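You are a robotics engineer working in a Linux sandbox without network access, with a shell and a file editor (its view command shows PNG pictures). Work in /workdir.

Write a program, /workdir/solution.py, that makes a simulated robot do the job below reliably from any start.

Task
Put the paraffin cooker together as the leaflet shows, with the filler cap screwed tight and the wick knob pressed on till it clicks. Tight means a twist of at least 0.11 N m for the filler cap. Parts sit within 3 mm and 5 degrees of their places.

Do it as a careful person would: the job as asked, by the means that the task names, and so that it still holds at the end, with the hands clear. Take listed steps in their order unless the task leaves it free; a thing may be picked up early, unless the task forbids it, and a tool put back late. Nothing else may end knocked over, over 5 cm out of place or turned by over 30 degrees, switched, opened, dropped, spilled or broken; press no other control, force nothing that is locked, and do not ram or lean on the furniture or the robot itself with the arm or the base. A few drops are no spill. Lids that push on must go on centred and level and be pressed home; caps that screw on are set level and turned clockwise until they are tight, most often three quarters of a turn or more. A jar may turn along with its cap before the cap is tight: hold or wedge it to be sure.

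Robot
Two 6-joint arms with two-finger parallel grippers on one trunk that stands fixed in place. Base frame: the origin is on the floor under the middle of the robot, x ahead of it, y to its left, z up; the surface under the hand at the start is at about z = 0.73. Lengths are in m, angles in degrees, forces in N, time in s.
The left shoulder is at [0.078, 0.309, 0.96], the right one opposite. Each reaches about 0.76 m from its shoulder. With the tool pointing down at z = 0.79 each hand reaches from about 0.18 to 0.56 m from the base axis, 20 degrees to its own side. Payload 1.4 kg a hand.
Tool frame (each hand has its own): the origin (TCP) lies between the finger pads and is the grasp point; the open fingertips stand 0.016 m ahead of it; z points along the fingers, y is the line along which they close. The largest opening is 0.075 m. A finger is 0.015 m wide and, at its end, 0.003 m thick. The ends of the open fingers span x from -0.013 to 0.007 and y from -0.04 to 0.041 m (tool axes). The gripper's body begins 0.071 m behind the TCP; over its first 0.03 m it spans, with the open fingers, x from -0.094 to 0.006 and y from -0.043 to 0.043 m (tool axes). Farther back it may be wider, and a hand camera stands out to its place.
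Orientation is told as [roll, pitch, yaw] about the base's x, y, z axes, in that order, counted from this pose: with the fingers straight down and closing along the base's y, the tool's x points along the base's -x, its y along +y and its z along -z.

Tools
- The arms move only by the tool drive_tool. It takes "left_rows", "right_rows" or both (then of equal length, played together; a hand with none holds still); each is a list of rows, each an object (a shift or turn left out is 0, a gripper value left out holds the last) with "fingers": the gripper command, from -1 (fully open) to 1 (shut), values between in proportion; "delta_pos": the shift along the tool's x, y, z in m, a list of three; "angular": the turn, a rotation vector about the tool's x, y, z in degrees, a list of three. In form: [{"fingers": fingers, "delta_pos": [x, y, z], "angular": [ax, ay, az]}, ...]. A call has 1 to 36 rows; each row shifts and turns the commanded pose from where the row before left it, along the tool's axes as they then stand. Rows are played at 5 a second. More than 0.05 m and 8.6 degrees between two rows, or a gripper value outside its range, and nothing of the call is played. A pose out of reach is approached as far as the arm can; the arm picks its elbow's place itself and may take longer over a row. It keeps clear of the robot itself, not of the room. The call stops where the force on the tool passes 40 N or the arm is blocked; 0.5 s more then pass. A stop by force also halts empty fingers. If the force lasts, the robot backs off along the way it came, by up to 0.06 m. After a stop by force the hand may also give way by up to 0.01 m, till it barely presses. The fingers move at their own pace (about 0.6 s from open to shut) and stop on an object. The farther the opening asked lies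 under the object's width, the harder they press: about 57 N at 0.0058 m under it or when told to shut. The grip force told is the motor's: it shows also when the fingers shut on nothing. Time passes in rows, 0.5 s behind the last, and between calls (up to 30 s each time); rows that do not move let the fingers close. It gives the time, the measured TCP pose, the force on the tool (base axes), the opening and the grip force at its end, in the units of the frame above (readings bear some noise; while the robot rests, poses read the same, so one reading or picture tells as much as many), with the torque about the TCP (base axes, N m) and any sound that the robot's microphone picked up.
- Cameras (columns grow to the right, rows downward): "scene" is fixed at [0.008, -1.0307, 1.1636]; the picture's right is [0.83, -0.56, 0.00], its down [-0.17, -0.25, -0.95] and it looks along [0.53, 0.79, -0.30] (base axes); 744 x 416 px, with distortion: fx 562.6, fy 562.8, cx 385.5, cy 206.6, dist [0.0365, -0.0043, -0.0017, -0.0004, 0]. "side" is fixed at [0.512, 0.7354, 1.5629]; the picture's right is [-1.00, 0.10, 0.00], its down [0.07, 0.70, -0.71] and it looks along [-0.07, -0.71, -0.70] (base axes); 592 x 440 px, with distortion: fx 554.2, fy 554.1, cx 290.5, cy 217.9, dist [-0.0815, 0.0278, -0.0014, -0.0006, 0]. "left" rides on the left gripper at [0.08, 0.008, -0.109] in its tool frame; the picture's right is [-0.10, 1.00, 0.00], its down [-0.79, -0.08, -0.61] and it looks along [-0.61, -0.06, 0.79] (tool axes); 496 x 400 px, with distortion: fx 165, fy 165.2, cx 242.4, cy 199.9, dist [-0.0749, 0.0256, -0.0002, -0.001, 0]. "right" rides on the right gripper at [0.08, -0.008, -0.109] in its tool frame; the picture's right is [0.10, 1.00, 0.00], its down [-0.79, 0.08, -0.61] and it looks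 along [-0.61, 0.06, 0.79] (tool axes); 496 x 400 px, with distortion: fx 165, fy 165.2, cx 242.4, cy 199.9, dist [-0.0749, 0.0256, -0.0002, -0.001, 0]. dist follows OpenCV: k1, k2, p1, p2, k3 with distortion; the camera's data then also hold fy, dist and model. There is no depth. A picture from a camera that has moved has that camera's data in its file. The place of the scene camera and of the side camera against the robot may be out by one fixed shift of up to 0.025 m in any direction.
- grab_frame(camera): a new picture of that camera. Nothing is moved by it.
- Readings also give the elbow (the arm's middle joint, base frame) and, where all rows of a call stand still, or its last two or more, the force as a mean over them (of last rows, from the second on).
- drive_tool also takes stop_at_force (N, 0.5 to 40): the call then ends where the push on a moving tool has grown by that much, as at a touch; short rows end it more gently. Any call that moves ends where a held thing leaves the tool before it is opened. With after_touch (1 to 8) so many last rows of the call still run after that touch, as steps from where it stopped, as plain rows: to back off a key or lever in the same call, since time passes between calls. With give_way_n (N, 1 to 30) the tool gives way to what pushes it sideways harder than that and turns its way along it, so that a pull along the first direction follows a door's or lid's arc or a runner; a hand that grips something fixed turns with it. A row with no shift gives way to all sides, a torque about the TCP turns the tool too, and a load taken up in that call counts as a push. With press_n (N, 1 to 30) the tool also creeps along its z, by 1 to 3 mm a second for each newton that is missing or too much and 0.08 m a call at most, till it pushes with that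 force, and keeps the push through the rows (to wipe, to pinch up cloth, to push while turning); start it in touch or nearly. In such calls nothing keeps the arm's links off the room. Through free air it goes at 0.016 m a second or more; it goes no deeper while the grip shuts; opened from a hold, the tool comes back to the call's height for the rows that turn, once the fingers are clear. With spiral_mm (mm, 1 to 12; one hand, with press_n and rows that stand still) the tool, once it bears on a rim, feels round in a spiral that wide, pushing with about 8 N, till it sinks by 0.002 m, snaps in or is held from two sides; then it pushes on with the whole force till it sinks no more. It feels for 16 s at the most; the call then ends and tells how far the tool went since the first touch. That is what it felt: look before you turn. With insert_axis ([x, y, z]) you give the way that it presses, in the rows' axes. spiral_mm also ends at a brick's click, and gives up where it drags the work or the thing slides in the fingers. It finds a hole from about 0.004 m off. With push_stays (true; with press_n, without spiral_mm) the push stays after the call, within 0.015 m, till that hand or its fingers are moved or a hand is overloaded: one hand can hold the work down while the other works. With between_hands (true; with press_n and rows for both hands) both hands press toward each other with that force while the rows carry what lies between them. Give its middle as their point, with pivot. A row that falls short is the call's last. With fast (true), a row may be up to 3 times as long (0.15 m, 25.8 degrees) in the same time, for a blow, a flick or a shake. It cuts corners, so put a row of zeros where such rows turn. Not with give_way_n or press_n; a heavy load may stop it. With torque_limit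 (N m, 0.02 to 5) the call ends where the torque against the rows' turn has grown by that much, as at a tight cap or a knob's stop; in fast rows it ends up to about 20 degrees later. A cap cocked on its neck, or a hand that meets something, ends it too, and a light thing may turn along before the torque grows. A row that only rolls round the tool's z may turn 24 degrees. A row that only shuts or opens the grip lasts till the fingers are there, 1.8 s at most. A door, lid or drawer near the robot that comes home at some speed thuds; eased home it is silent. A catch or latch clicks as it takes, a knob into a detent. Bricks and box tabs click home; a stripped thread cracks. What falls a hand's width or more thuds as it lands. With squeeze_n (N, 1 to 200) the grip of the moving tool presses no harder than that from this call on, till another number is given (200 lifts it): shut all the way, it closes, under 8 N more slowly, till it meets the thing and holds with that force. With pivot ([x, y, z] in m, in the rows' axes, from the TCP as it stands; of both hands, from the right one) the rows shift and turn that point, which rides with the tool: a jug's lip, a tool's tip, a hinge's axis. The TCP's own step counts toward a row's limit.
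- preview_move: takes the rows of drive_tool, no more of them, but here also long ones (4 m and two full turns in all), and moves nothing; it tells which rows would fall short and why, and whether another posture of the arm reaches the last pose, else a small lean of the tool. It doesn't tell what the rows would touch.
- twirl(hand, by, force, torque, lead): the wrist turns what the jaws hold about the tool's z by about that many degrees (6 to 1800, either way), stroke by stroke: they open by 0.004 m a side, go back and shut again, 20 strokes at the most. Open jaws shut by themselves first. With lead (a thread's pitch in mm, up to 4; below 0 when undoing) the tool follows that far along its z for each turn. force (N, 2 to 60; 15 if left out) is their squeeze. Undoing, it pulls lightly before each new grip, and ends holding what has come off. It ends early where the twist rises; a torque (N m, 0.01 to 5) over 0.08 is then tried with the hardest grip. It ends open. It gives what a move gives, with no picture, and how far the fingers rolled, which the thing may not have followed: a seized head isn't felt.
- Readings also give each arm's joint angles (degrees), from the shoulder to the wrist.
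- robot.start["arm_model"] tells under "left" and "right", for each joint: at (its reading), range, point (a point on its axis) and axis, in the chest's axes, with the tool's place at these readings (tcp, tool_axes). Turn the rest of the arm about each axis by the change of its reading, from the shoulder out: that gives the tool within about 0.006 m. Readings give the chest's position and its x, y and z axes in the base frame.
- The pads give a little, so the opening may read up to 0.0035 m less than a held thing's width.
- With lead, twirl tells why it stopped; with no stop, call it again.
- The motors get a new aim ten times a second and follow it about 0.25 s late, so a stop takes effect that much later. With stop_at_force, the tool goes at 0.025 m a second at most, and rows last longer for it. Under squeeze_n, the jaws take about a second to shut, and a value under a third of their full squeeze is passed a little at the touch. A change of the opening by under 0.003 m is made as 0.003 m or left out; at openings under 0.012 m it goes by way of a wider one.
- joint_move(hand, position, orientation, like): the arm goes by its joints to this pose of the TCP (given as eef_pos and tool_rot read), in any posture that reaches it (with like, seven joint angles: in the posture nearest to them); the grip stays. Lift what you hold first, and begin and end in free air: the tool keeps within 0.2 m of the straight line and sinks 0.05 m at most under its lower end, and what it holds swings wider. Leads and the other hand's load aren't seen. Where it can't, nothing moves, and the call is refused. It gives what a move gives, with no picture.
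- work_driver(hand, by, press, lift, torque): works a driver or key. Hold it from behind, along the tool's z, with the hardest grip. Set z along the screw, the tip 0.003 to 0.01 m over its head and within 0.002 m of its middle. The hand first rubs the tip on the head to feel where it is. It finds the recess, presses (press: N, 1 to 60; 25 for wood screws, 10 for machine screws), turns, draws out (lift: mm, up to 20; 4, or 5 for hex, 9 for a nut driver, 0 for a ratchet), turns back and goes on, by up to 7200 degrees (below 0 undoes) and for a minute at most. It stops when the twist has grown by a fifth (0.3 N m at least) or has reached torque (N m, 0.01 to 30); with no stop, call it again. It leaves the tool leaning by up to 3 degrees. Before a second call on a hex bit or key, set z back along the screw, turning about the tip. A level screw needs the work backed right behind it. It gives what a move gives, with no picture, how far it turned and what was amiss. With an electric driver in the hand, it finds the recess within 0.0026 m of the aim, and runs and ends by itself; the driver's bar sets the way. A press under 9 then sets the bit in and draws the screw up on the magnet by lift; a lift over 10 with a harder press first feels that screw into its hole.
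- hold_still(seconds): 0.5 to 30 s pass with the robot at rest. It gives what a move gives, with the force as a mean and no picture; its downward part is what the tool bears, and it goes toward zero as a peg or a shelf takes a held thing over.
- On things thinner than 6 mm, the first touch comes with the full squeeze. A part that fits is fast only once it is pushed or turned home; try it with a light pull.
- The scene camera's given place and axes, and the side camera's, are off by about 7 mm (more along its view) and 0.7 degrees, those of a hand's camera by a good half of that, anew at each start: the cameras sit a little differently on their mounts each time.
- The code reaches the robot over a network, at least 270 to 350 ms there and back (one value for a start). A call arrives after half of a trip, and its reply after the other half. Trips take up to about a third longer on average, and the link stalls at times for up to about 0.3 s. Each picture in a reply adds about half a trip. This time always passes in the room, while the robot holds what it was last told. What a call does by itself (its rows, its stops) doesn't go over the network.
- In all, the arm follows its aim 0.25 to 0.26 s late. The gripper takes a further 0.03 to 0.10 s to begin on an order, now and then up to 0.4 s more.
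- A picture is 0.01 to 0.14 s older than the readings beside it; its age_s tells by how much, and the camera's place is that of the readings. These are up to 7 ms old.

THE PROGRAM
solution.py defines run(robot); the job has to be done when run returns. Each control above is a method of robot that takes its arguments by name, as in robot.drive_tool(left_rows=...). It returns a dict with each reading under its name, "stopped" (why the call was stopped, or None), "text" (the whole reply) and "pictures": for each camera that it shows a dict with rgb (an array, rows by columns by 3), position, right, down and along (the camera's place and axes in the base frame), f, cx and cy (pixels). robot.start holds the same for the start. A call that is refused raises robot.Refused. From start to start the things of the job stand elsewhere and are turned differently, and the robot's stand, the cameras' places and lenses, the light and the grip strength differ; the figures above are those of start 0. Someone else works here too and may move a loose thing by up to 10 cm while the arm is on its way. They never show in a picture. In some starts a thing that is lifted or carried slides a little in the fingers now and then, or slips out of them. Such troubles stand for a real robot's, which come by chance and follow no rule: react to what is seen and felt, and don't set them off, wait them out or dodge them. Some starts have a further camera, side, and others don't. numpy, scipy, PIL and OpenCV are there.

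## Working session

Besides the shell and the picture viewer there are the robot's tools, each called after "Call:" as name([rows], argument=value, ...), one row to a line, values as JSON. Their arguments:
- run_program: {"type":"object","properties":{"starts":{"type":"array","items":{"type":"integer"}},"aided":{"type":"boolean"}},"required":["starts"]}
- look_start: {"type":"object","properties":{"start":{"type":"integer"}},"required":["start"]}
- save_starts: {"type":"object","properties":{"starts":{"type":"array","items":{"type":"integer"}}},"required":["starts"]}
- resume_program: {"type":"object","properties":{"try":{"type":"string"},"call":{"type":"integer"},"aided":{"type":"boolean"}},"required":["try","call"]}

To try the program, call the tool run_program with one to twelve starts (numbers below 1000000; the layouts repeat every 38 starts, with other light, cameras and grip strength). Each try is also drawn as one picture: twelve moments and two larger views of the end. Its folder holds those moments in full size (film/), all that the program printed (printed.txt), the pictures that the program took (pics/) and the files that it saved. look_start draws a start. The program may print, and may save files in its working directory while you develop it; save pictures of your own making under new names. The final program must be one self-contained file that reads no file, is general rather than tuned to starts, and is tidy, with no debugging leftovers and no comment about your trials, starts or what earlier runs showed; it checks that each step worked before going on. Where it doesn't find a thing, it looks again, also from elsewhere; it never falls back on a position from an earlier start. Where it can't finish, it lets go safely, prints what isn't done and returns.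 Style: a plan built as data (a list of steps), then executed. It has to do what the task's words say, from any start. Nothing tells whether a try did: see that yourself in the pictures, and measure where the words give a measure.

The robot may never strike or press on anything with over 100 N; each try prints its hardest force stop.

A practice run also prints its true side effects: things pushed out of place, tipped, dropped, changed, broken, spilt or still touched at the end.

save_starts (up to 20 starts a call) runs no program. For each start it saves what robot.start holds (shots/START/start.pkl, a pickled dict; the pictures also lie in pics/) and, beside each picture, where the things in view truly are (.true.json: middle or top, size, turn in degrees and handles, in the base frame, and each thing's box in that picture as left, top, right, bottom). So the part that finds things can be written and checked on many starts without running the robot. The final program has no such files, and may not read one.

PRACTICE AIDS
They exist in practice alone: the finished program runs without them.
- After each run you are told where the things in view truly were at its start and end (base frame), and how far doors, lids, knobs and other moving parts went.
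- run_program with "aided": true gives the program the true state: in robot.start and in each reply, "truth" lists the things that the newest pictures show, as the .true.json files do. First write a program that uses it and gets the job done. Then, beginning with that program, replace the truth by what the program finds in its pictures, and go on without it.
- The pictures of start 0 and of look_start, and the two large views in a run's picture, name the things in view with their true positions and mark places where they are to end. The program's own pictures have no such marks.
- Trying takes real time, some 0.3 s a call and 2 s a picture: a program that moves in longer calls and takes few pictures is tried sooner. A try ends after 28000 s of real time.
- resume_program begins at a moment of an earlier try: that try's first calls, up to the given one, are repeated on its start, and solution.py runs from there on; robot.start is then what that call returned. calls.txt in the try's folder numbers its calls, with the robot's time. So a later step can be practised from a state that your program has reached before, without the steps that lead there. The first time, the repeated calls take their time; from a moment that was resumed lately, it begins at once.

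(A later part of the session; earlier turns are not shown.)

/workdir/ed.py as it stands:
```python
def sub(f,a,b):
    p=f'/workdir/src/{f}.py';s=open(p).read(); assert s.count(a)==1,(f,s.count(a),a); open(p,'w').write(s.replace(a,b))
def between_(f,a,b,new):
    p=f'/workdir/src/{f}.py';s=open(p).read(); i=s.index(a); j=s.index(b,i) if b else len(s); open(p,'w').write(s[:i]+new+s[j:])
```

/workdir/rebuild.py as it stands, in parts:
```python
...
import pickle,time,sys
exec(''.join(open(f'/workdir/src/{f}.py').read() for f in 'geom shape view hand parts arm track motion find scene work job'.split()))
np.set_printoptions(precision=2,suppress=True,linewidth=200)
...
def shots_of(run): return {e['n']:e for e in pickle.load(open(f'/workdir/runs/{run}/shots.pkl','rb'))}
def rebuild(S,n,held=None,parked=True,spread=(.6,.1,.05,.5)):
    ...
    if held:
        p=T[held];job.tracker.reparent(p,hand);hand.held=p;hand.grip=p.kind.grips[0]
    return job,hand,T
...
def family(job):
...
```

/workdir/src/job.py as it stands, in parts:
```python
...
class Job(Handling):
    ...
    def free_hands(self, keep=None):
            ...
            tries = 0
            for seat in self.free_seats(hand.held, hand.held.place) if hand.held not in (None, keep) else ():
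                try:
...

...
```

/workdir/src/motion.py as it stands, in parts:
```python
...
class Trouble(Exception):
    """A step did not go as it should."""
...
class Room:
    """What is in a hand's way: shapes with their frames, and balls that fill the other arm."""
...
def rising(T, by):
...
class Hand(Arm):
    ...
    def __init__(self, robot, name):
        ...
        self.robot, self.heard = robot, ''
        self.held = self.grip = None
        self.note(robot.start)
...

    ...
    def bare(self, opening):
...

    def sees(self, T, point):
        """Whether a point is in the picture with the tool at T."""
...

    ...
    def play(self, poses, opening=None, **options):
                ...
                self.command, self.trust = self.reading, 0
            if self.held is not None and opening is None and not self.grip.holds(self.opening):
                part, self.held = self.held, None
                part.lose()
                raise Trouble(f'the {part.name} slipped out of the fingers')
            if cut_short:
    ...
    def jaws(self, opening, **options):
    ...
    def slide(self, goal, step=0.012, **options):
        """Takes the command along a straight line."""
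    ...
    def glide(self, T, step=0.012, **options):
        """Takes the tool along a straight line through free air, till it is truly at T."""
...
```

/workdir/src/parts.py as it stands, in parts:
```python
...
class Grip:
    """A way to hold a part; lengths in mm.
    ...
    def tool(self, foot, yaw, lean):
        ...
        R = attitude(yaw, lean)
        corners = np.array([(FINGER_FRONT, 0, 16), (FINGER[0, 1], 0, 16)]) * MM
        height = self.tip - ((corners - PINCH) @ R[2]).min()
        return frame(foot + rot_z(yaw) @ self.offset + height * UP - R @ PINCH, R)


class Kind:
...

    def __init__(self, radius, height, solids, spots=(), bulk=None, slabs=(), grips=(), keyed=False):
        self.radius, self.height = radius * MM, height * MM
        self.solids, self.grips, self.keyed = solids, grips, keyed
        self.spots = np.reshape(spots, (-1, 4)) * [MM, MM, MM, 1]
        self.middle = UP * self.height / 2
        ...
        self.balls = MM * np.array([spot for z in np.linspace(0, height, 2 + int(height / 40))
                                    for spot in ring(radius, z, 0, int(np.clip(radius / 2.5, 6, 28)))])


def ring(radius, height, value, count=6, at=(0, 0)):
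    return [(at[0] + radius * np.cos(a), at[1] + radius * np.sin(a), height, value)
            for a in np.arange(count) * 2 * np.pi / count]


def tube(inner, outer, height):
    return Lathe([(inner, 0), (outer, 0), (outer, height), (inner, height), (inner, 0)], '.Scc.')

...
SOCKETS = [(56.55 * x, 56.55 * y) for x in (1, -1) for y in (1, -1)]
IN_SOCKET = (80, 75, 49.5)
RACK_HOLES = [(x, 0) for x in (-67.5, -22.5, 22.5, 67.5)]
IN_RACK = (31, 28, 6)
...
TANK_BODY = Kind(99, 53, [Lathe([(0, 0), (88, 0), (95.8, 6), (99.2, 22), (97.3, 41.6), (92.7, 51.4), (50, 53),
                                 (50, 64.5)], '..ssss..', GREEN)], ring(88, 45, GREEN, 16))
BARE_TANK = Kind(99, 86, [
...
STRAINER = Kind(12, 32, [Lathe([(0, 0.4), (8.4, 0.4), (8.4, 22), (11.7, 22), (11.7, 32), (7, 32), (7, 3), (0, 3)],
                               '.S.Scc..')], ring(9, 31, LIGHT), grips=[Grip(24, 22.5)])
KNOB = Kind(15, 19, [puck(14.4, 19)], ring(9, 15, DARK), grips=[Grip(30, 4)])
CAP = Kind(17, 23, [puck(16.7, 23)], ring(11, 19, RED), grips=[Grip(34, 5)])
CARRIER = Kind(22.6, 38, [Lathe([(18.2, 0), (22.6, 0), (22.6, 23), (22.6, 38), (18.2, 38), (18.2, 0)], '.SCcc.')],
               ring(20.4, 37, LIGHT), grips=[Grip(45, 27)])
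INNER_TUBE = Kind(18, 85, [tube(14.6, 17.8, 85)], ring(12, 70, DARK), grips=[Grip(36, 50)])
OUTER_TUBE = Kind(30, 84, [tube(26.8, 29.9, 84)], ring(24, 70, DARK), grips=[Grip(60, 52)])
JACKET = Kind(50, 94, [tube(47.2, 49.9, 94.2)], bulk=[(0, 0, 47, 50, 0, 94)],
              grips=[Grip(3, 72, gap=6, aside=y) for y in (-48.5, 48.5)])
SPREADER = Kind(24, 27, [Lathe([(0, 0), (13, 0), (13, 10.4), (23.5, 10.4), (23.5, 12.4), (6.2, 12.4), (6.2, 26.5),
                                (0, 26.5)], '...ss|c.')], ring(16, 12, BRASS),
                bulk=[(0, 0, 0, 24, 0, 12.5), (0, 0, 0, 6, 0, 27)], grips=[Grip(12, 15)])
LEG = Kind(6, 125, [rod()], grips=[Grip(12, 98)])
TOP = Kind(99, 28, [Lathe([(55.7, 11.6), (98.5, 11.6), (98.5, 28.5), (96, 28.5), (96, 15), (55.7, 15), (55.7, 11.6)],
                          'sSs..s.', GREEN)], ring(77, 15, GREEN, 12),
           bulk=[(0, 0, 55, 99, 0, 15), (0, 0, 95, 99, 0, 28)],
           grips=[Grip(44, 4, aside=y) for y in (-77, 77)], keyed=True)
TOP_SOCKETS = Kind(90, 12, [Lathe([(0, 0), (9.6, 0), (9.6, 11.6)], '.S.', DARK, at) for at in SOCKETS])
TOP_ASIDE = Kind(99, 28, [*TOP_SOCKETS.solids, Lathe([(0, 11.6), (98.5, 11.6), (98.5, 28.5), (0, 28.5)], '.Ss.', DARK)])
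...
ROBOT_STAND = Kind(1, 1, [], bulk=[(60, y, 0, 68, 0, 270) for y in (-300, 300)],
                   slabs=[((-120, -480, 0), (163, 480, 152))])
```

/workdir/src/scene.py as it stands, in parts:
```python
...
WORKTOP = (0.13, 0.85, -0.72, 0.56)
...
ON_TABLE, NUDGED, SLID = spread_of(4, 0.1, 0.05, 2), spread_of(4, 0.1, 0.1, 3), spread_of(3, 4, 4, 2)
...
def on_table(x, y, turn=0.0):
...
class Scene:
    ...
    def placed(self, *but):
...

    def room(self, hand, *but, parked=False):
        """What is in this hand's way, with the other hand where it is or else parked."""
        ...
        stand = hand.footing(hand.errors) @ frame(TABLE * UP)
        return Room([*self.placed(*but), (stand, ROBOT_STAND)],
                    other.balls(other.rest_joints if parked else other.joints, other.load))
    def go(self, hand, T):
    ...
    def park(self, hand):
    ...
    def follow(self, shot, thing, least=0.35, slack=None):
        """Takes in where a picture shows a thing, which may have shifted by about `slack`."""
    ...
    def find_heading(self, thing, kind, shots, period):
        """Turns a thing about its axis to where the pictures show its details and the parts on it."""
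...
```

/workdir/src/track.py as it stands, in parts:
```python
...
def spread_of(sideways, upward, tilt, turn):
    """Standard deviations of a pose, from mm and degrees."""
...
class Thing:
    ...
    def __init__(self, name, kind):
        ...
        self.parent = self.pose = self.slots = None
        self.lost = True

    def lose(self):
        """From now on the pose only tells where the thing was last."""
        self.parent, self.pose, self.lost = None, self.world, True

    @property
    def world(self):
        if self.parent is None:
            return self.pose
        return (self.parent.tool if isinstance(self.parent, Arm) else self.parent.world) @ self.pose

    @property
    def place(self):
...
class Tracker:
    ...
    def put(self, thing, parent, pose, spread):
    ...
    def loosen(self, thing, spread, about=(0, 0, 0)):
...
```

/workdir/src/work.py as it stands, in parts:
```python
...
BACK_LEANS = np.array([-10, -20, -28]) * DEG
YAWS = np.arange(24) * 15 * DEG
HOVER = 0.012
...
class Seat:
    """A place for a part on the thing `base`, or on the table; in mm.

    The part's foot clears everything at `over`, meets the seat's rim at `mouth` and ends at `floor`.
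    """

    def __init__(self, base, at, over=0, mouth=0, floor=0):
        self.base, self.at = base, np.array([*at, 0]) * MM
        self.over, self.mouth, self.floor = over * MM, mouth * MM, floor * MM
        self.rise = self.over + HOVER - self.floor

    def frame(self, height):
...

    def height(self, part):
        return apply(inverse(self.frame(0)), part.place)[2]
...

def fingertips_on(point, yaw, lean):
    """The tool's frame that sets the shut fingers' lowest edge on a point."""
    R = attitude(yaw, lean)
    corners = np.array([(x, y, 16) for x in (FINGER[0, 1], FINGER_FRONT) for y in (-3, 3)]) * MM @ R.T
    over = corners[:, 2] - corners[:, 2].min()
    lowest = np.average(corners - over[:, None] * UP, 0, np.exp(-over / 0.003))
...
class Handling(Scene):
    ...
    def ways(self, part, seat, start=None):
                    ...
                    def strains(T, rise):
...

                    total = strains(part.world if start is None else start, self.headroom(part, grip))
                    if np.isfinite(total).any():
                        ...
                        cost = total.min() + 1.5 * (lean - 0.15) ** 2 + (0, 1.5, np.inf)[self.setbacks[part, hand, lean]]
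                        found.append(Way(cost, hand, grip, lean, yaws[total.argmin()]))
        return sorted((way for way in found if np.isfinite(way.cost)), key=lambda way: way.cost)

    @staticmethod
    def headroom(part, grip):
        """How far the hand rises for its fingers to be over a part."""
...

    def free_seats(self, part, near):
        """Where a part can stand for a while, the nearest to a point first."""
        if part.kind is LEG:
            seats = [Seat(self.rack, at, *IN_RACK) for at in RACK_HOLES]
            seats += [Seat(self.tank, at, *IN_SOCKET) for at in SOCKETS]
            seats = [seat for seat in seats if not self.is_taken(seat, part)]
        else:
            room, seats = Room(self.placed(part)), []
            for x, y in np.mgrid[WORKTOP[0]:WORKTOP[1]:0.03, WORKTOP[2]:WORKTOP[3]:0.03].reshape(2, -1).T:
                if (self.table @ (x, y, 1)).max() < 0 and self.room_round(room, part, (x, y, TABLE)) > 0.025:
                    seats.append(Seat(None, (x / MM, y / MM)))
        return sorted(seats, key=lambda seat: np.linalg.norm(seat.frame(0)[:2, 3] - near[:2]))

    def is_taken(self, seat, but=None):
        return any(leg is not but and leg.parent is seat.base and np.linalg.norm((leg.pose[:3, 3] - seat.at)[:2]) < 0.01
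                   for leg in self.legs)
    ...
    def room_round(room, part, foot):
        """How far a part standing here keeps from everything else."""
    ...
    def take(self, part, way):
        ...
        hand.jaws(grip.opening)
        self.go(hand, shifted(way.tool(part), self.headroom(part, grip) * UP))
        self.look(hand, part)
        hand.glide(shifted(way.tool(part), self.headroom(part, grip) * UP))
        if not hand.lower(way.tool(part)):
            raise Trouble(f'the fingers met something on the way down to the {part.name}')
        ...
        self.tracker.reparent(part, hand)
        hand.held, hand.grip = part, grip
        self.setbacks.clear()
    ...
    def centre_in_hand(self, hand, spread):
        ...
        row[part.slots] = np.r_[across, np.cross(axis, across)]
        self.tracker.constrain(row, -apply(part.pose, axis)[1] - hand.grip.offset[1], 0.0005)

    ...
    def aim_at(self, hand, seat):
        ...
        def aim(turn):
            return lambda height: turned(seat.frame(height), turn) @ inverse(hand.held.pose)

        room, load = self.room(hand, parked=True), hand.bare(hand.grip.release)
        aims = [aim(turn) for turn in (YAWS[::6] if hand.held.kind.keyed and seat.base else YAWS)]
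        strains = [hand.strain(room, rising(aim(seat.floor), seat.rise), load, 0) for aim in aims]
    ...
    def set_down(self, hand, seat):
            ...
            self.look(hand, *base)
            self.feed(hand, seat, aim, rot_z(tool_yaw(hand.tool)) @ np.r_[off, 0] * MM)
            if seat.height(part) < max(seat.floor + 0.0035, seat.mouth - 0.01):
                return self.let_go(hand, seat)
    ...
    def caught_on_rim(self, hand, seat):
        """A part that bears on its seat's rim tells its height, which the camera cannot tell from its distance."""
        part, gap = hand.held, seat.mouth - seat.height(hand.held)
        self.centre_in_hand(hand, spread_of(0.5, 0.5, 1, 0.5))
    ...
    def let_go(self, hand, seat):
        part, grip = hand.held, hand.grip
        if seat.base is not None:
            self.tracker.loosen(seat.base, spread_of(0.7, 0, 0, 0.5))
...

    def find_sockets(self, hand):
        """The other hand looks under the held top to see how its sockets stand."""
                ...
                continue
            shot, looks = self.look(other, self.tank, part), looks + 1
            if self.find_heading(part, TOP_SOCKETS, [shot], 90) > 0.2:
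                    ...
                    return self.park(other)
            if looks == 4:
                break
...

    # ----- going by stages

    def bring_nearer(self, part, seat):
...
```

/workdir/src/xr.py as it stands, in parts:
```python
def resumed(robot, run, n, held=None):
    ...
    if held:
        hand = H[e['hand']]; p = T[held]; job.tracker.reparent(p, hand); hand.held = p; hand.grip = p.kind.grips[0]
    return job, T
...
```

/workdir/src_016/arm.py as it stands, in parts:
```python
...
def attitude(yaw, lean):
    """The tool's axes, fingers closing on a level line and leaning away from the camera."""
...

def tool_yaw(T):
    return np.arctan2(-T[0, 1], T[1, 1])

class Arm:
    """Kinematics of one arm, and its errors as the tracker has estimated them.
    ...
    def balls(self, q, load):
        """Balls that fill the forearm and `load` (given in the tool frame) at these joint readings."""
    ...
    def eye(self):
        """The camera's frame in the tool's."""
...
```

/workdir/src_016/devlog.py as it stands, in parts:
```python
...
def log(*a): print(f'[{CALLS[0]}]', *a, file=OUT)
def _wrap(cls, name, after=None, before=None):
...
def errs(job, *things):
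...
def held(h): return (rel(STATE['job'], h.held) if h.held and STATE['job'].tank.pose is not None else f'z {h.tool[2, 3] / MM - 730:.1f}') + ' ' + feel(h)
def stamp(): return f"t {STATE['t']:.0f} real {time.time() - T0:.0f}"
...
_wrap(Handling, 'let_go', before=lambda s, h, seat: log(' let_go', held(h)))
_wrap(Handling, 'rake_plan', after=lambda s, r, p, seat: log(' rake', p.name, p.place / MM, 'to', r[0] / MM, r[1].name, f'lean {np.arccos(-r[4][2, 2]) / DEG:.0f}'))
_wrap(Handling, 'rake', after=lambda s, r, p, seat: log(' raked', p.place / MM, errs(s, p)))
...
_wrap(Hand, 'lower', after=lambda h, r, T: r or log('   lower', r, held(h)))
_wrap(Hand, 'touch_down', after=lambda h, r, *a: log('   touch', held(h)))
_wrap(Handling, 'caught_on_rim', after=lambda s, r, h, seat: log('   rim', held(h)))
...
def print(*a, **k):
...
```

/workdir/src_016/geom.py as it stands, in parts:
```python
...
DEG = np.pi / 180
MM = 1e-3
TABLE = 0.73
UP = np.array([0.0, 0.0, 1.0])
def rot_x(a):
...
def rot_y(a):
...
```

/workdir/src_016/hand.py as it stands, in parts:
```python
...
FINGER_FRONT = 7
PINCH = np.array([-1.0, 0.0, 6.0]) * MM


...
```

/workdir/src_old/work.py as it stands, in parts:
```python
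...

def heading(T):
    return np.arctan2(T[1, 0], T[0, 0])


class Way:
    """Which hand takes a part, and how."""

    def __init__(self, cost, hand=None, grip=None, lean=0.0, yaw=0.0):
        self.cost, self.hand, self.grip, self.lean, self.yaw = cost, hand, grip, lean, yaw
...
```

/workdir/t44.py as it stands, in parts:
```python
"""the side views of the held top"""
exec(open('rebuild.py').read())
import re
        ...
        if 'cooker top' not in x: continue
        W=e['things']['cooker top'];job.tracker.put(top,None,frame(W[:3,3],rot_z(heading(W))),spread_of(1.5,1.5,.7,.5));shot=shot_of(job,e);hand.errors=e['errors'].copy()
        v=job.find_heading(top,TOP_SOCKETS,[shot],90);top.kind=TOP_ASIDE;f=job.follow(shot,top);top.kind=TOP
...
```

```bash
cd /workdir; export OMP_NUM_THREADS=1; python3 t44.py $(ls runs | grep -E "^(013|017)") > /tmp/t44.txt 2>&1 &
cd /workdir; cat > e4.py <<'E'
from ed import *
import re
sub('geom','''def heading(T):
    return np.arctan2(T[1, 0], T[0, 0])
''','''def heading(T):
    """The compass direction of a frame whose y axis is level."""
    return np.arctan2(-T[0, 1], T[1, 1])


def tilt_of(T):
    return np.arccos(np.clip(T[2, 2], -1, 1))
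''')
between_('arm','def tool_yaw','class Arm','')
for f in ('work','job','devlog'):
    p=f'/workdir/src/{f}.py';s=open(p).read();open(p,'w').write(s.replace('tool_yaw(','heading('))
sub('hand','''PINCH = np.array([-1.0, 0.0, 6.0]) * MM
''','''FINGERTIP = np.array([(FINGER_FRONT, 0, 16), (FINGER[0, 1], 0, 16)]) * MM
PINCH = np.array([-1.0, 0.0, 6.0]) * MM
''')
sub('parts','''        corners = np.array([(FINGER_FRONT, 0, 16), (FINGER[0, 1], 0, 16)]) * MM
        height = self.tip - ((corners - PINCH) @ R[2]).min()
        return frame(foot + rot_z(yaw) @ self.offset + height * UP - R @ PINCH, R)
''','''        height = self.tip - ((FINGERTIP - PINCH) @ R[2]).min()
        return frame(foot + rot_z(yaw) @ self.offset + height * UP - R @ PINCH, R)


class Falls:
    """How a part can lie: `tilts` of its axis in degrees, and its `grips`, whose `tip` is the pinch's place on the axis.

    Let go up to `spare` degrees short of the next lesser tilt, it drops into that.
    """

    def __init__(self, tilts=(), spare=0, *grips):
        self.tilts, self.spare, self.grips = np.array([0, *tilts]) * DEG, spare * DEG, grips
''')
sub('parts','''grips=(), keyed=False):
        self.radius, self.height = radius * MM, height * MM
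        self.solids, self.grips, self.keyed = solids, grips, keyed
''','''grips=(), falls=Falls(), keyed=False):
        self.radius, self.height = radius * MM, height * MM
        self.solids, self.grips, self.falls, self.keyed = solids, grips, falls, keyed
''')
sub('parts','''6, 28)))])

''','''6, 28)))])

    def resting(self, tilt):
        """Its frame when it leans toward x by `tilt` on a level top, with its middle over the origin."""
        if not tilt:
            return np.eye(4)
        r, z = self.solids[0].rz.T
        return frame((-self.middle[2] * np.sin(tilt), 0, (r * np.sin(tilt) - z * np.cos(tilt)).max()), rot_y(tilt))

''')
sub('parts',"grips=[Grip(24, 22.5)])","grips=[Grip(24, 22.5)],\n                falls=Falls((81.5, 180), 10, Grip(24, 27)))")
sub('parts',"grips=[Grip(30, 4)])","grips=[Grip(30, 4)],\n            falls=Falls((90, 180), 24, Grip(30, 9.5)))")
sub('parts',"grips=[Grip(34, 5)])","grips=[Grip(34, 5)],\n           falls=Falls((90, 180), 24, Grip(34, 11.5)))")
sub('parts',"grips=[Grip(45, 27)])","grips=[Grip(45, 27)], falls=Falls((90, 180), 20, Grip(45, 19)))")
sub('parts',"grips=[Grip(36, 50)])","grips=[Grip(36, 50)],\n                  falls=Falls((90, 180), 8, *(Grip(36, z) for z in (42, 18, 67))))")
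sub('parts',"grips=[Grip(60, 52)])","grips=[Grip(60, 52)],\n                  falls=Falls((90, 180), 14, *(Grip(60, z) for z in (42, 18, 67))))")
sub('parts',"grips=[Grip(3, 72, gap=6, aside=y) for y in (-48.5, 48.5)])","grips=[Grip(3, 72, gap=6, aside=y) for y in (-48.5, 48.5)],\n              falls=Falls((90, 180), 20, *(Grip(3, z, gap=5, aside=y) for z in (8, 86) for y in (-48.5, 48.5))))")
sub('parts',"grips=[Grip(12, 15)])","grips=[Grip(12, 15)],\n                falls=Falls((141,), 60, Grip(47, 11.4)))")
sub('parts',"grips=[Grip(12, 98)])","grips=[Grip(12, 98)], falls=Falls((90,), 0, Grip(12, 108)))")
sub('parts',"ring(88, 45, GREEN, 16))","ring(88, 45, GREEN, 16),\n                 bulk=[(0, 0, 60, 99, 0, 20)])")

sub('motion','self.held = self.grip = None','self.held = self.way = None')
sub('motion','not self.grip.holds','not self.way.grip.holds')
sub('motion','''    def sees(self''','''    @property
    def foot(self):
        """The frame under the held part that is to go onto a seat."""
        return self.held.world @ inverse(self.way.landing)

    def sees(self''')
sub('motion','''                part.lose()
''','''                part.lose(fell=True)
''')
sub('track','''        self.lost = True

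    def lose(self):
        """From now on the pose only tells where the thing was last."""
        self.parent, self.pose, self.lost = None, self.world, True
''','''        self.lost, self.fell = True, False

    def lose(self, fell=False):
        """From now on the pose only tells where the thing was last."""
        self.parent, self.pose, self.lost = None, self.world, True
        self.fell |= fell
''')
between_('work','    def height(self, part):','def fingertips_on','''    def height(self, hand):
        """How high the foot of the part in a hand is."""
        return apply(inverse(self.frame(0)), hand.foot[:3, 3])[2]


class Way:
    """Which hand takes an upright part, and how. It is let go in the frame `landing` and stays in `rest`."""

    landing = rest = np.eye(4)

    def __init__(self, hand, grip, lean, yaw, cost=0.0):
        self.hand, self.grip, self.lean, self.yaw, self.cost = hand, grip, lean, yaw, cost

    def tool(self, part):
        return self.grip.tool(part.place, self.yaw + (heading(part.world) if part.kind.keyed else 0), self.lean)

    def clearing(self, kind, T):
        """The shift that takes the open fingers off a part that has the frame T."""
        return (kind.height - self.grip.tip + HOVER) * UP


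class Tipping(Way):
    """How a hand takes a fallen part, whose frame is taken to be `lying`, to set it down tilted by `rest` + `spare`."""

    def __init__(self, hand, grip, lean, yaw, part, lying, rest, spare):
        super().__init__(hand, grip, lean, yaw)
        R, landing = attitude(yaw, lean), on_table(0, 0) @ part.kind.resting(rest + spare)
        taking = off_table(frame(apply(lying, grip.tip * UP) + R @ (grip.offset - PINCH), R))
        setting = off_table(landing @ inverse(lying) @ taking)
        self.held = inverse(setting) @ landing @ inverse(lying) @ part.world
        self.landing, self.rest = inverse(on_table(0, 0)) @ setting @ self.held, part.kind.resting(rest)

    def tool(self, part):
        return part.world @ inverse(self.held)

    def clearing(self, kind, T):
        if self.grip.offset.any():
            return T[:3, 2] * np.sign(self.grip.tip - kind.middle[2]) * 0.035
        return (apply(T, kind.balls[:, :3])[:, 2].max() - apply(T @ inverse(self.held), FINGERTIP)[:, 2].min() + HOVER) * UP


def off_table(T):
    """A tool frame, raised if need be to keep the fingertips off the table."""
    return shifted(T, max(TABLE + 0.0025 - apply(T, FINGERTIP)[:, 2].min(), 0) * UP)


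''')
sub('work',"    corners = np.array([(x, y, 16) for x in (FINGER[0, 1], FINGER_FRONT) for y in (-3, 3)]) * MM @ R.T\n","    corners = FINGERTIP @ R.T\n")
sub('work',"total = strains(part.world if start is None else start, self.headroom(part, grip))","total = strains(part.world if start is None else start, kind.height - grip.tip + HOVER)")
sub('work',"Way(cost, hand, grip, lean, yaws[total.argmin()])","Way(hand, grip, lean, yaws[total.argmin()], cost)")
between_('work','    @staticmethod\n    def headroom','    def free_seats','')
sub('work','''        self.go(hand, shifted(way.tool(part), self.headroom(part, grip) * UP))
        self.look(hand, part)
        hand.glide(shifted(way.tool(part), self.headroom(part, grip) * UP))
''','''        self.go(hand, shifted(way.tool(part), way.clearing(part.kind, part.world)))
        self.look(hand, part)
        hand.glide(shifted(way.tool(part), way.clearing(part.kind, part.world)))
''')
sub('work','hand.held, hand.grip = part, grip','hand.held, hand.way = part, way')
sub('work','hand.grip.offset[1]','hand.way.grip.offset[1]')
sub('work','turned(seat.frame(height), turn) @ inverse(hand.held.pose)','turned(seat.frame(height), turn) @ hand.way.landing @ inverse(hand.held.pose)')
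sub('work','''        room, load = self.room(hand, parked=True), hand.bare(hand.grip.release)
''','''        room, load = self.room(hand, parked=True), hand.bare(hand.way.grip.release)
''')
p='/workdir/src/work.py';s=open(p).read();s=s.replace('seat.height(part)','seat.height(hand)').replace('seat.height(hand.held)','seat.height(hand)');open(p,'w').write(s)
between_('work','        part, grip = hand.held, hand.grip\n        if seat.base is not None:','    def find_sockets','''        part, way, foot = hand.held, hand.way, hand.foot
        clearing = way.clearing(part.kind, part.world) + 0.003 * UP
        if seat.base is not None:
            self.tracker.loosen(seat.base, spread_of(0.7, 0, 0, 0.5))
        hand.slide(hand.reading)
        hand.jaws(way.grip.release)
        hand.held = None
        if seat.base is None:
            self.tracker.put(part, None, on_table(*foot[:2, 3], heading(foot)) @ way.rest, ON_TABLE)
        else:
            turn = heading(inverse(seat.base.world) @ foot)
            self.tracker.put(part, seat.base, frame(seat.at + seat.floor * UP, rot_z(turn)), spread_of(0.5, 0.7, 0.5, 1))
        hand.glide(shifted(hand.tool, clearing), step=0.006)

''')
sub('work','''    # ----- going by stages
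''','''    # ----- fallen parts

    def tippings(self, part, rest=None):
        """The ways of taking a fallen part so as to set it down at its next lesser tilt; the easiest first."""
        kind, axis, found = part.kind, part.world[:3, 2], []
        tilt, falls = tilt_of(part.world), part.kind.falls
        rest = max(falls.tilts[falls.tilts < tilt - 30 * DEG]) if rest is None else rest
        bearings = YAWS if np.sin(tilt) < 0.2 else [np.arctan2(axis[1], axis[0])]
        frames = [frame(part.place, rot_z(bearing) @ rot_y(tilt)) for bearing in bearings]
        if kind is LEG:
            frames.append(frames[0] @ frame(kind.height * UP, rot_x(np.pi)))
        for hand in self.hands:
            room = self.room(hand, parked=True)
            for grip, lying, sense, lean, spare in itertools.product(
                    falls.grips, frames, (1, -1), TIPPING_LEANS, {0, falls.spare / 2, falls.spare}):
                last_lean = lean + sense * (tilt - rest - spare)
                if TIPPING_LEANS[0] <= last_lean <= (80 * DEG if kind is LEG else TIPPING_LEANS[-1]):
                    way = Tipping(hand, grip, lean, heading(lying) + np.pi * (sense < 0), part, lying, rest, spare)
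                    poses = way.tool(part), shifted(way.tool(part), way.clearing(kind, part.world))
                    way.cost = (hand.strain(room, poses, hand.bare(grip.opening), 1) + spare / (falls.spare + DEG)
                                + (lean - 0.1) ** 2 + (last_lean - 0.1) ** 2 + 1.5 * self.setbacks[part, hand, lean])
                    found.append(way)
        return sorted((way for way in found if np.isfinite(way.cost)), key=lambda way: way.cost)

    def tipping_plan(self, part, rest=None):
        """A way to take a fallen part and a place where that way lets it be set down."""
        seats = self.free_seats(part, part.place * [0, 1, 1] + [0.45, 0, 0])
        seats, plans = seats if part.kind is LEG else seats[:60:3], []
        if part.kind is LEG and any(other.parent is not self.tank for other in self.parts[:self.parts.index(part)]):
            seats = [seat for seat in seats if seat.base is self.rack]
        for way in self.tippings(part, rest)[:40]:
            hand, setting = way.hand, way.landing @ inverse(way.held)
            room, load = self.room(hand, part, parked=True), hand.bare(way.grip.release)
            for seat in seats:
                laden = load if seat.base else hand.laden(way.grip.release, part.kind, way.held)
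                strain = min(hand.strain(room, rising(turned(seat.frame(seat.floor), yaw) @ setting, seat.rise), laden, 3)
                             for yaw in YAWS[::2])
                plans += [(way.cost + strain, way, seat)] if np.isfinite(strain) else []
            if len({id(plan[1]) for plan in plans}) == 4:
                break
        if not plans:
            raise Trouble(f'the fallen {part.name} cannot be taken where it lies')
        return min(plans, key=lambda plan: plan[0])[1:]

    def tip_up(self, part, rest=None):
        """Turns a fallen part about the fingers' closing line, by about a quarter turn."""
        way, seat = self.tipping_plan(part, rest)
        self.take(part, way)
        self.set_down(way.hand, seat)

    # ----- going by stages
''')
sub('work','''YAWS = np''','''TIPPING_LEANS = np.arange(-44, 57, 5) * DEG
YAWS = np''')
sub('xr',"hand.grip = p.kind.grips[0]","hand.way = Way(hand, p.kind.grips[0], 0, 0)")
sub('devlog',"_wrap(Handling, 'rake_plan'","_wrap(Handling, 'tipping_plan', after=lambda s, r, p, *a: log(' tip', p.name, p.place / MM, f'tilt {tilt_of(p.world) / DEG:.0f} to {tilt_of(r[0].landing) / DEG:.0f} at', r[1].at / MM, errs(s, p), stamp()))\n_wrap(Handling, 'rake_plan'")
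sub('devlog',"after=lambda h, r, *a: log('   touch', held(h)))","after=lambda h, r, *a: r or log('   touch', held(h)))")
E
python3 e4.py; sed -i 's/hand.grip=p.kind.grips\[0\]/hand.way=Way(hand,p.kind.grips[0],0,0)/' rebuild.py; grep -n "\.grip\b" fake.py t33.py | head
cat > t45.py <<'E'
"""offline tipping plans for parts lying where they stood"""
exec(open('rebuild.py').read())
rng=np.random.default_rng(0)
for run in sys.argv[1:]:
    S=shots_of(run);job,hand,T=rebuild(S,30);family(job)
    for h in job.hands: h.opening=.075
    for p in job.parts:
        if p.name in('leg 2','leg 3','leg 4'): continue
        keep=(p.parent,p.pose);x,y=p.place[:2] if p.kind is not LEG else (.35,.3)
        for tilt in p.kind.falls.tilts[1:]:
            o=[]
            for yaw in (rng.uniform(0,6.3,3) if tilt<3 else [0]):
                job.tracker.put(p,None,on_table(x,y,yaw)@p.kind.resting(tilt),ON_TABLE);t=time.time()
                try:
                    w,s=job.tipping_plan(p);o.append(f'{w.hand.name[0]}{w.lean/DEG:.0f}>{tilt_of(w.landing)/DEG:.0f}c{w.cost:.1f}({time.time()-t:.0f}s)')
                except Trouble: o.append(f'NO{len(job.tippings(p))}')
            print(run[-3:],p.name[:14],f'{x:.2f},{y:.2f}',round(tilt/DEG),*o,flush=True)
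        p.parent,p.pose=keep
E
python3 t45.py 017_start65; wait; cat /tmp/t44.txt | tr '\n' ';'
```

```text
t65 filler straine 0.33,0.06 82 r46>0c2.4(0s) l41>0c2.7(0s) NO0
t65 filler straine 0.33,0.06 180 r51>92c3.7(2s)
t65 wick knob 0.37,-0.02 90 NO0 NO0 NO0
t65 wick knob 0.37,-0.02 180 r46>102c2.8(2s)
t65 filler cap 0.32,0.38 90 l31>24c3.4(0s) l-39>0c3.2(1s) l26>24c4.2(0s)
t65 filler cap 0.32,0.38 180 l-29>102c3.0(2s)
t65 wick carrier 0.33,0.18 90 l-19>20c3.3(0s) l-19>20c3.3(0s) l-29>10c3.3(0s)
t65 wick carrier 0.33,0.18 180 r51>90c2.7(1s)
t65 inner flame tu 0.38,-0.29 90 NO0 r-29>8c4.1(0s) r41>8c6.9(0s)
t65 inner flame tu 0.38,-0.29 180 r51>90c3.0(3s)
t65 outer flame tu 0.52,-0.17 90 NO0 NO0 r56>0c2.8(0s)
t65 outer flame tu 0.52,-0.17 180 r56>90c2.8(2s)
t65 burner jacket 0.37,-0.42 90 r-44>0c7.1(0s) NO0 NO0
t65 burner jacket 0.37,-0.42 180 r36>100c5.1(3s)
t65 flame spreader 0.60,-0.17 141 NO0 NO0 NO0
t65 leg 1 0.35,0.30 90 l-14>180c3.2(0s) l-14>180c3.2(0s) l-14>0c3.2(0s)
013_start48 0.39/0.57/-0(-0);013_start53 0.53/0.62/-1(-1);013_start61;013_start75 0.46/0.50/-0(-0);017_start100 0.40/0.51/0(-0);017_start101 0.50/0.64/0(-0);017_start107 0.53/0.64/1(0);017_start43 0.52/0.62/0(0);017_start48 0.39/0.53/0(-1);017_start61 0.49/0.60/-1(-1);017_start65 0.49/0.57/0(-0) 0.45/0.57/-1(-1);017_start83 0.32/0.53/-1(1) 0.42/0.59/-1(-2) -0.05/0.46/3(-11);
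```

```bash
cd /workdir; export OMP_NUM_THREADS=1; cat > e5.py <<'E'
from ed import *
between_('work','            shot, looks = self.look(other, self.tank, part)','            if looks == 4','''            shot, looks = self.look(other, self.tank), looks + 1
            if self.find_heading(part, TOP_SOCKETS, [shot], 90) > 0.2:
                part.kind = TOP_ASIDE
                good = self.follow(shot, part).good
                part.kind = TOP
                if good:
                    return self.park(other)
''')
sub('work','''    The part's foot clears everything at `over`, meets the seat's rim at `mouth` and ends at `floor`.
    """

    def __init__(self, base, at, over=0, mouth=0, floor=0):
        self.base, self.at = base, np.array([*at, 0]) * MM
''','''    The part's foot clears everything at `over`, meets the seat's rim at `mouth` and ends at `floor`.
    It may have any of the headings `turns`.
    """

    def __init__(self, base, at, over=0, mouth=0, floor=0, turns=YAWS):
        self.base, self.at, self.turns = base, np.array([*at, 0]) * MM, turns
''')
sub('work','(YAWS[::6] if hand.held.kind.keyed and seat.base else YAWS)]','seat.turns[::6 if hand.held.kind.keyed and seat.base else 1]]')
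between_('work','    def free_seats(','    def is_taken(','''    def free_seats(self, part, near):
        """Where a part can stand for a while; open places near a point come first."""
        if part.kind is LEG:
            seats = [Seat(self.rack, at, *IN_RACK) for at in RACK_HOLES]
            seats += [Seat(self.tank, at, *IN_SOCKET) for at in SOCKETS]
            return sorted((seat for seat in seats if not self.is_taken(seat, part)),
                          key=lambda seat: (seat.base is self.tank, np.linalg.norm(seat.frame(0)[:3, 3] - near)))
        room, places = Room(self.placed(part)), []
        for x, y in np.mgrid[WORKTOP[0]:WORKTOP[1]:0.03, WORKTOP[2]:WORKTOP[3]:0.03].reshape(2, -1).T:
            gap = self.room_round(room, part, (x, y, TABLE)) if (self.table @ (x, y, 1)).max() < 0 else 0
            if gap > 0.025:
                places.append((np.hypot(x - near[0], y - near[1]) - 1.5 * min(gap, 0.08), x, y))
        return [Seat(None, (x / MM, y / MM)) for _, x, y in sorted(places)]

''')
sub('work','''    """How a hand takes a fallen part, whose frame is taken to be `lying`, to set it down tilted by `rest` + `spare`."""

    def __init__(self, hand, grip, lean, yaw, part, lying, rest, spare):
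        super().__init__(hand, grip, lean, yaw)
        R, landing = attitude(yaw, lean), on_table(0, 0) @ part.kind.resting(rest + spare)
        taking = off_table(frame(apply(lying, grip.tip * UP) + R @ (grip.offset - PINCH), R))
        setting = off_table(landing @ inverse(lying) @ taking)
        self.held = inverse(setting) @ landing @ inverse(lying) @ part.world
        self.landing, self.rest = inverse(on_table(0, 0)) @ setting @ self.held, part.kind.resting(rest)
''','''    """How a hand takes a fallen part with the frame T, to set it down tilted by `rest` + `spare`.

    It is turned about the y axis of `lying`, another frame that fits it.
    """

    def __init__(self, hand, grip, lean, yaw, kind, T, lying, rest, spare):
        super().__init__(hand, grip, lean, yaw)
        self.landing, self.rest = kind.resting(rest + spare) @ inverse(lying) @ T, kind.resting(rest)
        R, landing = attitude(yaw, lean), on_table(0, 0) @ self.landing
        taking = off_table(frame(apply(lying, grip.tip * UP) + R @ (grip.offset - PINCH), R))
        self.held = inverse(off_table(landing @ inverse(T) @ taking)) @ landing
''')
between_('work','    def tippings(','    # ----- going by stages','''    def tippings(self, part, T, rest):
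        """The ways of taking a fallen part with the frame T so as to leave it tilted by `rest`; the easiest first."""
        kind, falls, tilt, found = part.kind, part.kind.falls, tilt_of(T), []
        bearings = YAWS[::2] if np.sin(tilt) < 0.2 else [np.arctan2(T[1, 2], T[0, 2])]
        frames = [frame(T[:3, 3], rot_z(bearing) @ rot_y(tilt)) for bearing in bearings]
        if kind is LEG:
            frames.append(frames[0] @ frame(kind.height * UP, rot_x(np.pi)))
        spares = {0, falls.spare / 2, falls.spare} if rest < tilt - 30 * DEG else {0}
        for hand in self.hands:
            room = self.room(hand, part, parked=True, extra=[(T, kind)])
            for grip, lying, sense, lean, spare in itertools.product(falls.grips, frames, (1, -1), TIPPING_LEANS, spares):
                last_lean = lean + sense * (tilt - rest - spare)
                if TIPPING_LEANS[0] <= last_lean <= (80 * DEG if kind is LEG else TIPPING_LEANS[-1]):
                    way = Tipping(hand, grip, lean, heading(lying) + np.pi * (sense < 0), kind, T, lying, rest, spare)
                    tool = T @ inverse(way.held)
                    way.cost = (hand.strain(room, [tool, shifted(tool, way.clearing(kind, T))], hand.bare(grip.opening), 1)
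                                + (lean - 0.1) ** 2 + (last_lean - 0.1) ** 2 + 0.5 * spare / (falls.spare + DEG)
                                + 30 * abs(grip.tip - falls.grips[0].tip) * (not grip.offset.any())
                                + 1.5 * self.setbacks[part, hand, lean])
                    found.append(way)
        return sorted((way for way in found if np.isfinite(way.cost)), key=lambda way: way.cost)

    def tipping_plan(self, part, rest):
        """A way to take a fallen part and a seat to leave it on, tilted by `rest`; or None."""
        seats, plans = self.free_seats(part, part.place * [0, 0.8, 1] + [0.45, 0, 0]), []
        if part.kind is not LEG or rest:
            seats = [seat for seat in seats[:60:3] if seat.base is None]
        elif any(other.parent is not self.tank for other in self.parts[:self.parts.index(self.legs[0])]):
            seats = [seat for seat in seats if seat.base is self.rack]
        for way in self.tippings(part, part.world, rest)[:40]:
            hand, setting = way.hand, way.landing @ inverse(way.held)
            room, bare = self.room(hand, part, parked=True), hand.bare(way.grip.release)
            for seat, turn in itertools.product(seats, YAWS[::2]):
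                foot = turned(seat.frame(seat.floor), turn)
                load = bare if seat.base else hand.laden(way.grip.release, part.kind, way.held)
                cost = way.cost + hand.strain(room, rising(foot @ setting, seat.rise), load, 3)
                plans += [(cost, way, seat, turn, foot @ way.rest)] if np.isfinite(cost) else []
            if len({plan[1] for plan in plans}) == 4:
                break
        tried = set()
        for _, way, seat, turn, T in sorted(plans, key=lambda plan: plan[0]):
            if not rest:
                return way, seat
            if (seat, turn) not in tried and len(tried) < 120:
                tried.add((seat, turn))
                if any(after.cost < 5 for after in self.tippings(part, T, part.kind.falls.lesser(rest))):
                    return way, Seat(None, seat.at[:2] / MM, turns=[turn])
        return None

    def tip_up(self, part):
        """Turns a fallen part about a quarter turn toward upright, or else lays it where there is room for that."""
        falls = part.kind.falls
        tilt = min(falls.tilts, key=lambda tilt: abs(tilt - tilt_of(part.world)))
        plan = self.tipping_plan(part, falls.lesser(tilt)) or self.tipping_plan(part, tilt)
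        if plan is None:
            raise Trouble(f'the fallen {part.name} cannot be taken where it lies')
        way, seat = plan
        self.take(part, way)
        self.set_down(way.hand, seat)

''')
sub('parts','''spare * DEG, grips
''','''spare * DEG, grips

    def lesser(self, tilt):
        return max(self.tilts[self.tilts < tilt - 30 * DEG])
''')
sub('scene','''    def room(self, hand, *but, parked=False):''','''    def room(self, hand, *but, parked=False, extra=()):''')
sub('scene','Room([*self.placed(*but), (stand, ROBOT_STAND)],','Room([*self.placed(*but), *extra, (stand, ROBOT_STAND)],')
sub('work','''        if part.kind is LEG:
            seats = [Seat(self.rack''','''        if part.kind is LEG and not lying:
            seats = [Seat(self.rack''')
sub('work','def free_seats(self, part, near):','def free_seats(self, part, near, lying=False):')
sub('work','''[0.45, 0, 0]), []
        if part.kind is not LEG or rest:
            seats = [seat for seat in seats[:60:3] if seat.base is None]
''','''[0.45, 0, 0], rest > 0), []
        if part.kind is not LEG or rest:
            seats = seats[:60:3]
''')
sub('job','self.free_seats(hand.held, hand.held.place) if','self.free_seats(hand.held, hand.held.place, tilt_of(hand.way.rest) > 0) if')
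sub('devlog',"log(' tip', p.name, p.place / MM, f'tilt {tilt_of(p.world) / DEG:.0f} to {tilt_of(r[0].landing) / DEG:.0f} at', r[1].at / MM, errs(s, p), stamp())","log(' tip', p.name, p.place / MM, f'tilt {tilt_of(p.world) / DEG:.0f} to', r and (f'{tilt_of(r[0].landing) / DEG:.0f} at {r[1].at / MM}'), errs(s, p), stamp())")
E
python3 e5.py; python3 - <<'E'
s=open('/workdir/t45.py').read()
a=s.index('                try:');b=s.index('            print(run')
s=s[:a]+'''                r=job.tipping_plan(p,p.kind.falls.lesser(tilt)) or job.tipping_plan(p,tilt)
                o.append((f'{r[0].hand.name[0]}{r[0].lean/DEG:.0f}>{tilt_of(r[0].rest)/DEG:.0f}c{r[0].cost:.1f}' if r else f'NO{len(job.tippings(p,p.world,tilt))}')+f'({time.time()-t:.0f}s)')
'''+s[b:]
open('/workdir/t45.py','w').write(s)
E
python3 t45.py 017_start65 > /tmp/a.txt & python3 t45.py 017_start43; wait; cat /tmp/a.txt
```

```text
t43 filler straine 0.31,-0.09 82 NO21(3s) l46>0c2.5(1s) NO25(3s)
t43 filler straine 0.31,-0.09 180 r-39>82c3.5(2s)
t43 wick knob 0.74,0.13 90 NO0(0s) NO0(0s) NO0(0s)
t43 wick knob 0.74,0.13 180 NO0(2s)
t43 filler cap 0.34,0.18 90 r46>0c2.7(1s) l-29>0c2.8(1s) l41>0c2.8(0s)
t43 filler cap 0.34,0.18 180 l31>90c2.7(1s)
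t43 wick carrier 0.36,0.01 90 r-14>0c3.5(0s) r26>0c3.1(0s) l-14>0c3.5(0s)
t43 wick carrier 0.36,0.01 180 l41>90c2.6(1s)
t43 inner flame tu 0.31,-0.16 90 r-34>0c3.9(0s) r6>90c1.4(1s) r46>0c3.1(0s)
t43 inner flame tu 0.31,-0.16 180 r11>180c1.4(5s)
t43 outer flame tu 0.33,-0.36 90 r-29>0c3.1(0s) r21>90c1.8(1s) r36>0c3.4(0s)
t43 outer flame tu 0.33,-0.36 180 r-34>90c3.1(1s)
t43 burner jacket 0.37,-0.47 90 NO0(1s) NO0(1s) NO0(1s)
t43 burner jacket 0.37,-0.47 180 r36>180c4.1(7s)
t43 flame spreader 0.31,-0.27 141 NO7(1s) NO5(0s) NO4(0s)
t43 leg 1 0.35,0.30 90 l46>0c3.3(0s) l46>0c3.3(0s) l6>90c1.4(1s)
t65 filler straine 0.33,0.06 82 r46>0c2.4(1s) l41>0c2.7(1s) NO26(6s)
t65 filler straine 0.33,0.06 180 r51>82c3.2(2s)
t65 wick knob 0.37,-0.02 90 r16>90c1.6(1s) l31>90c2.3(1s) l31>90c1.8(1s)
t65 wick knob 0.37,-0.02 180 r46>90c2.5(1s)
t65 filler cap 0.32,0.38 90 l26>0c2.8(1s) l31>0c2.9(1s) l26>0c3.7(0s)
t65 filler cap 0.32,0.38 180 l-19>90c2.7(1s)
t65 wick carrier 0.33,0.18 90 l-19>0c2.8(1s) l-19>0c2.8(1s) l-19>0c2.8(1s)
t65 wick carrier 0.33,0.18 180 r46>90c2.7(1s)
t65 inner flame tu 0.38,-0.29 90 r16>90c1.6(2s) r-29>0c4.4(1s) r41>0c6.5(1s)
t65 inner flame tu 0.38,-0.29 180 r-39>90c3.0(4s)
t65 outer flame tu 0.52,-0.17 90 r16>90c2.1(1s) r16>90c2.2(2s) r56>0c2.8(0s)
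t65 outer flame tu 0.52,-0.17 180 r56>90c2.9(2s)
t65 burner jacket 0.37,-0.42 90 r-44>0c7.1(0s) NO0(1s) NO0(1s)
t65 burner jacket 0.37,-0.42 180 r36>180c4.1(8s)
t65 flame spreader 0.60,-0.17 141 NO0(0s) NO0(0s) NO0(0s)
t65 leg 1 0.35,0.30 90 l-14>0c3.2(0s) l-14>0c3.2(0s) l-14>0c3.2(0s)
```

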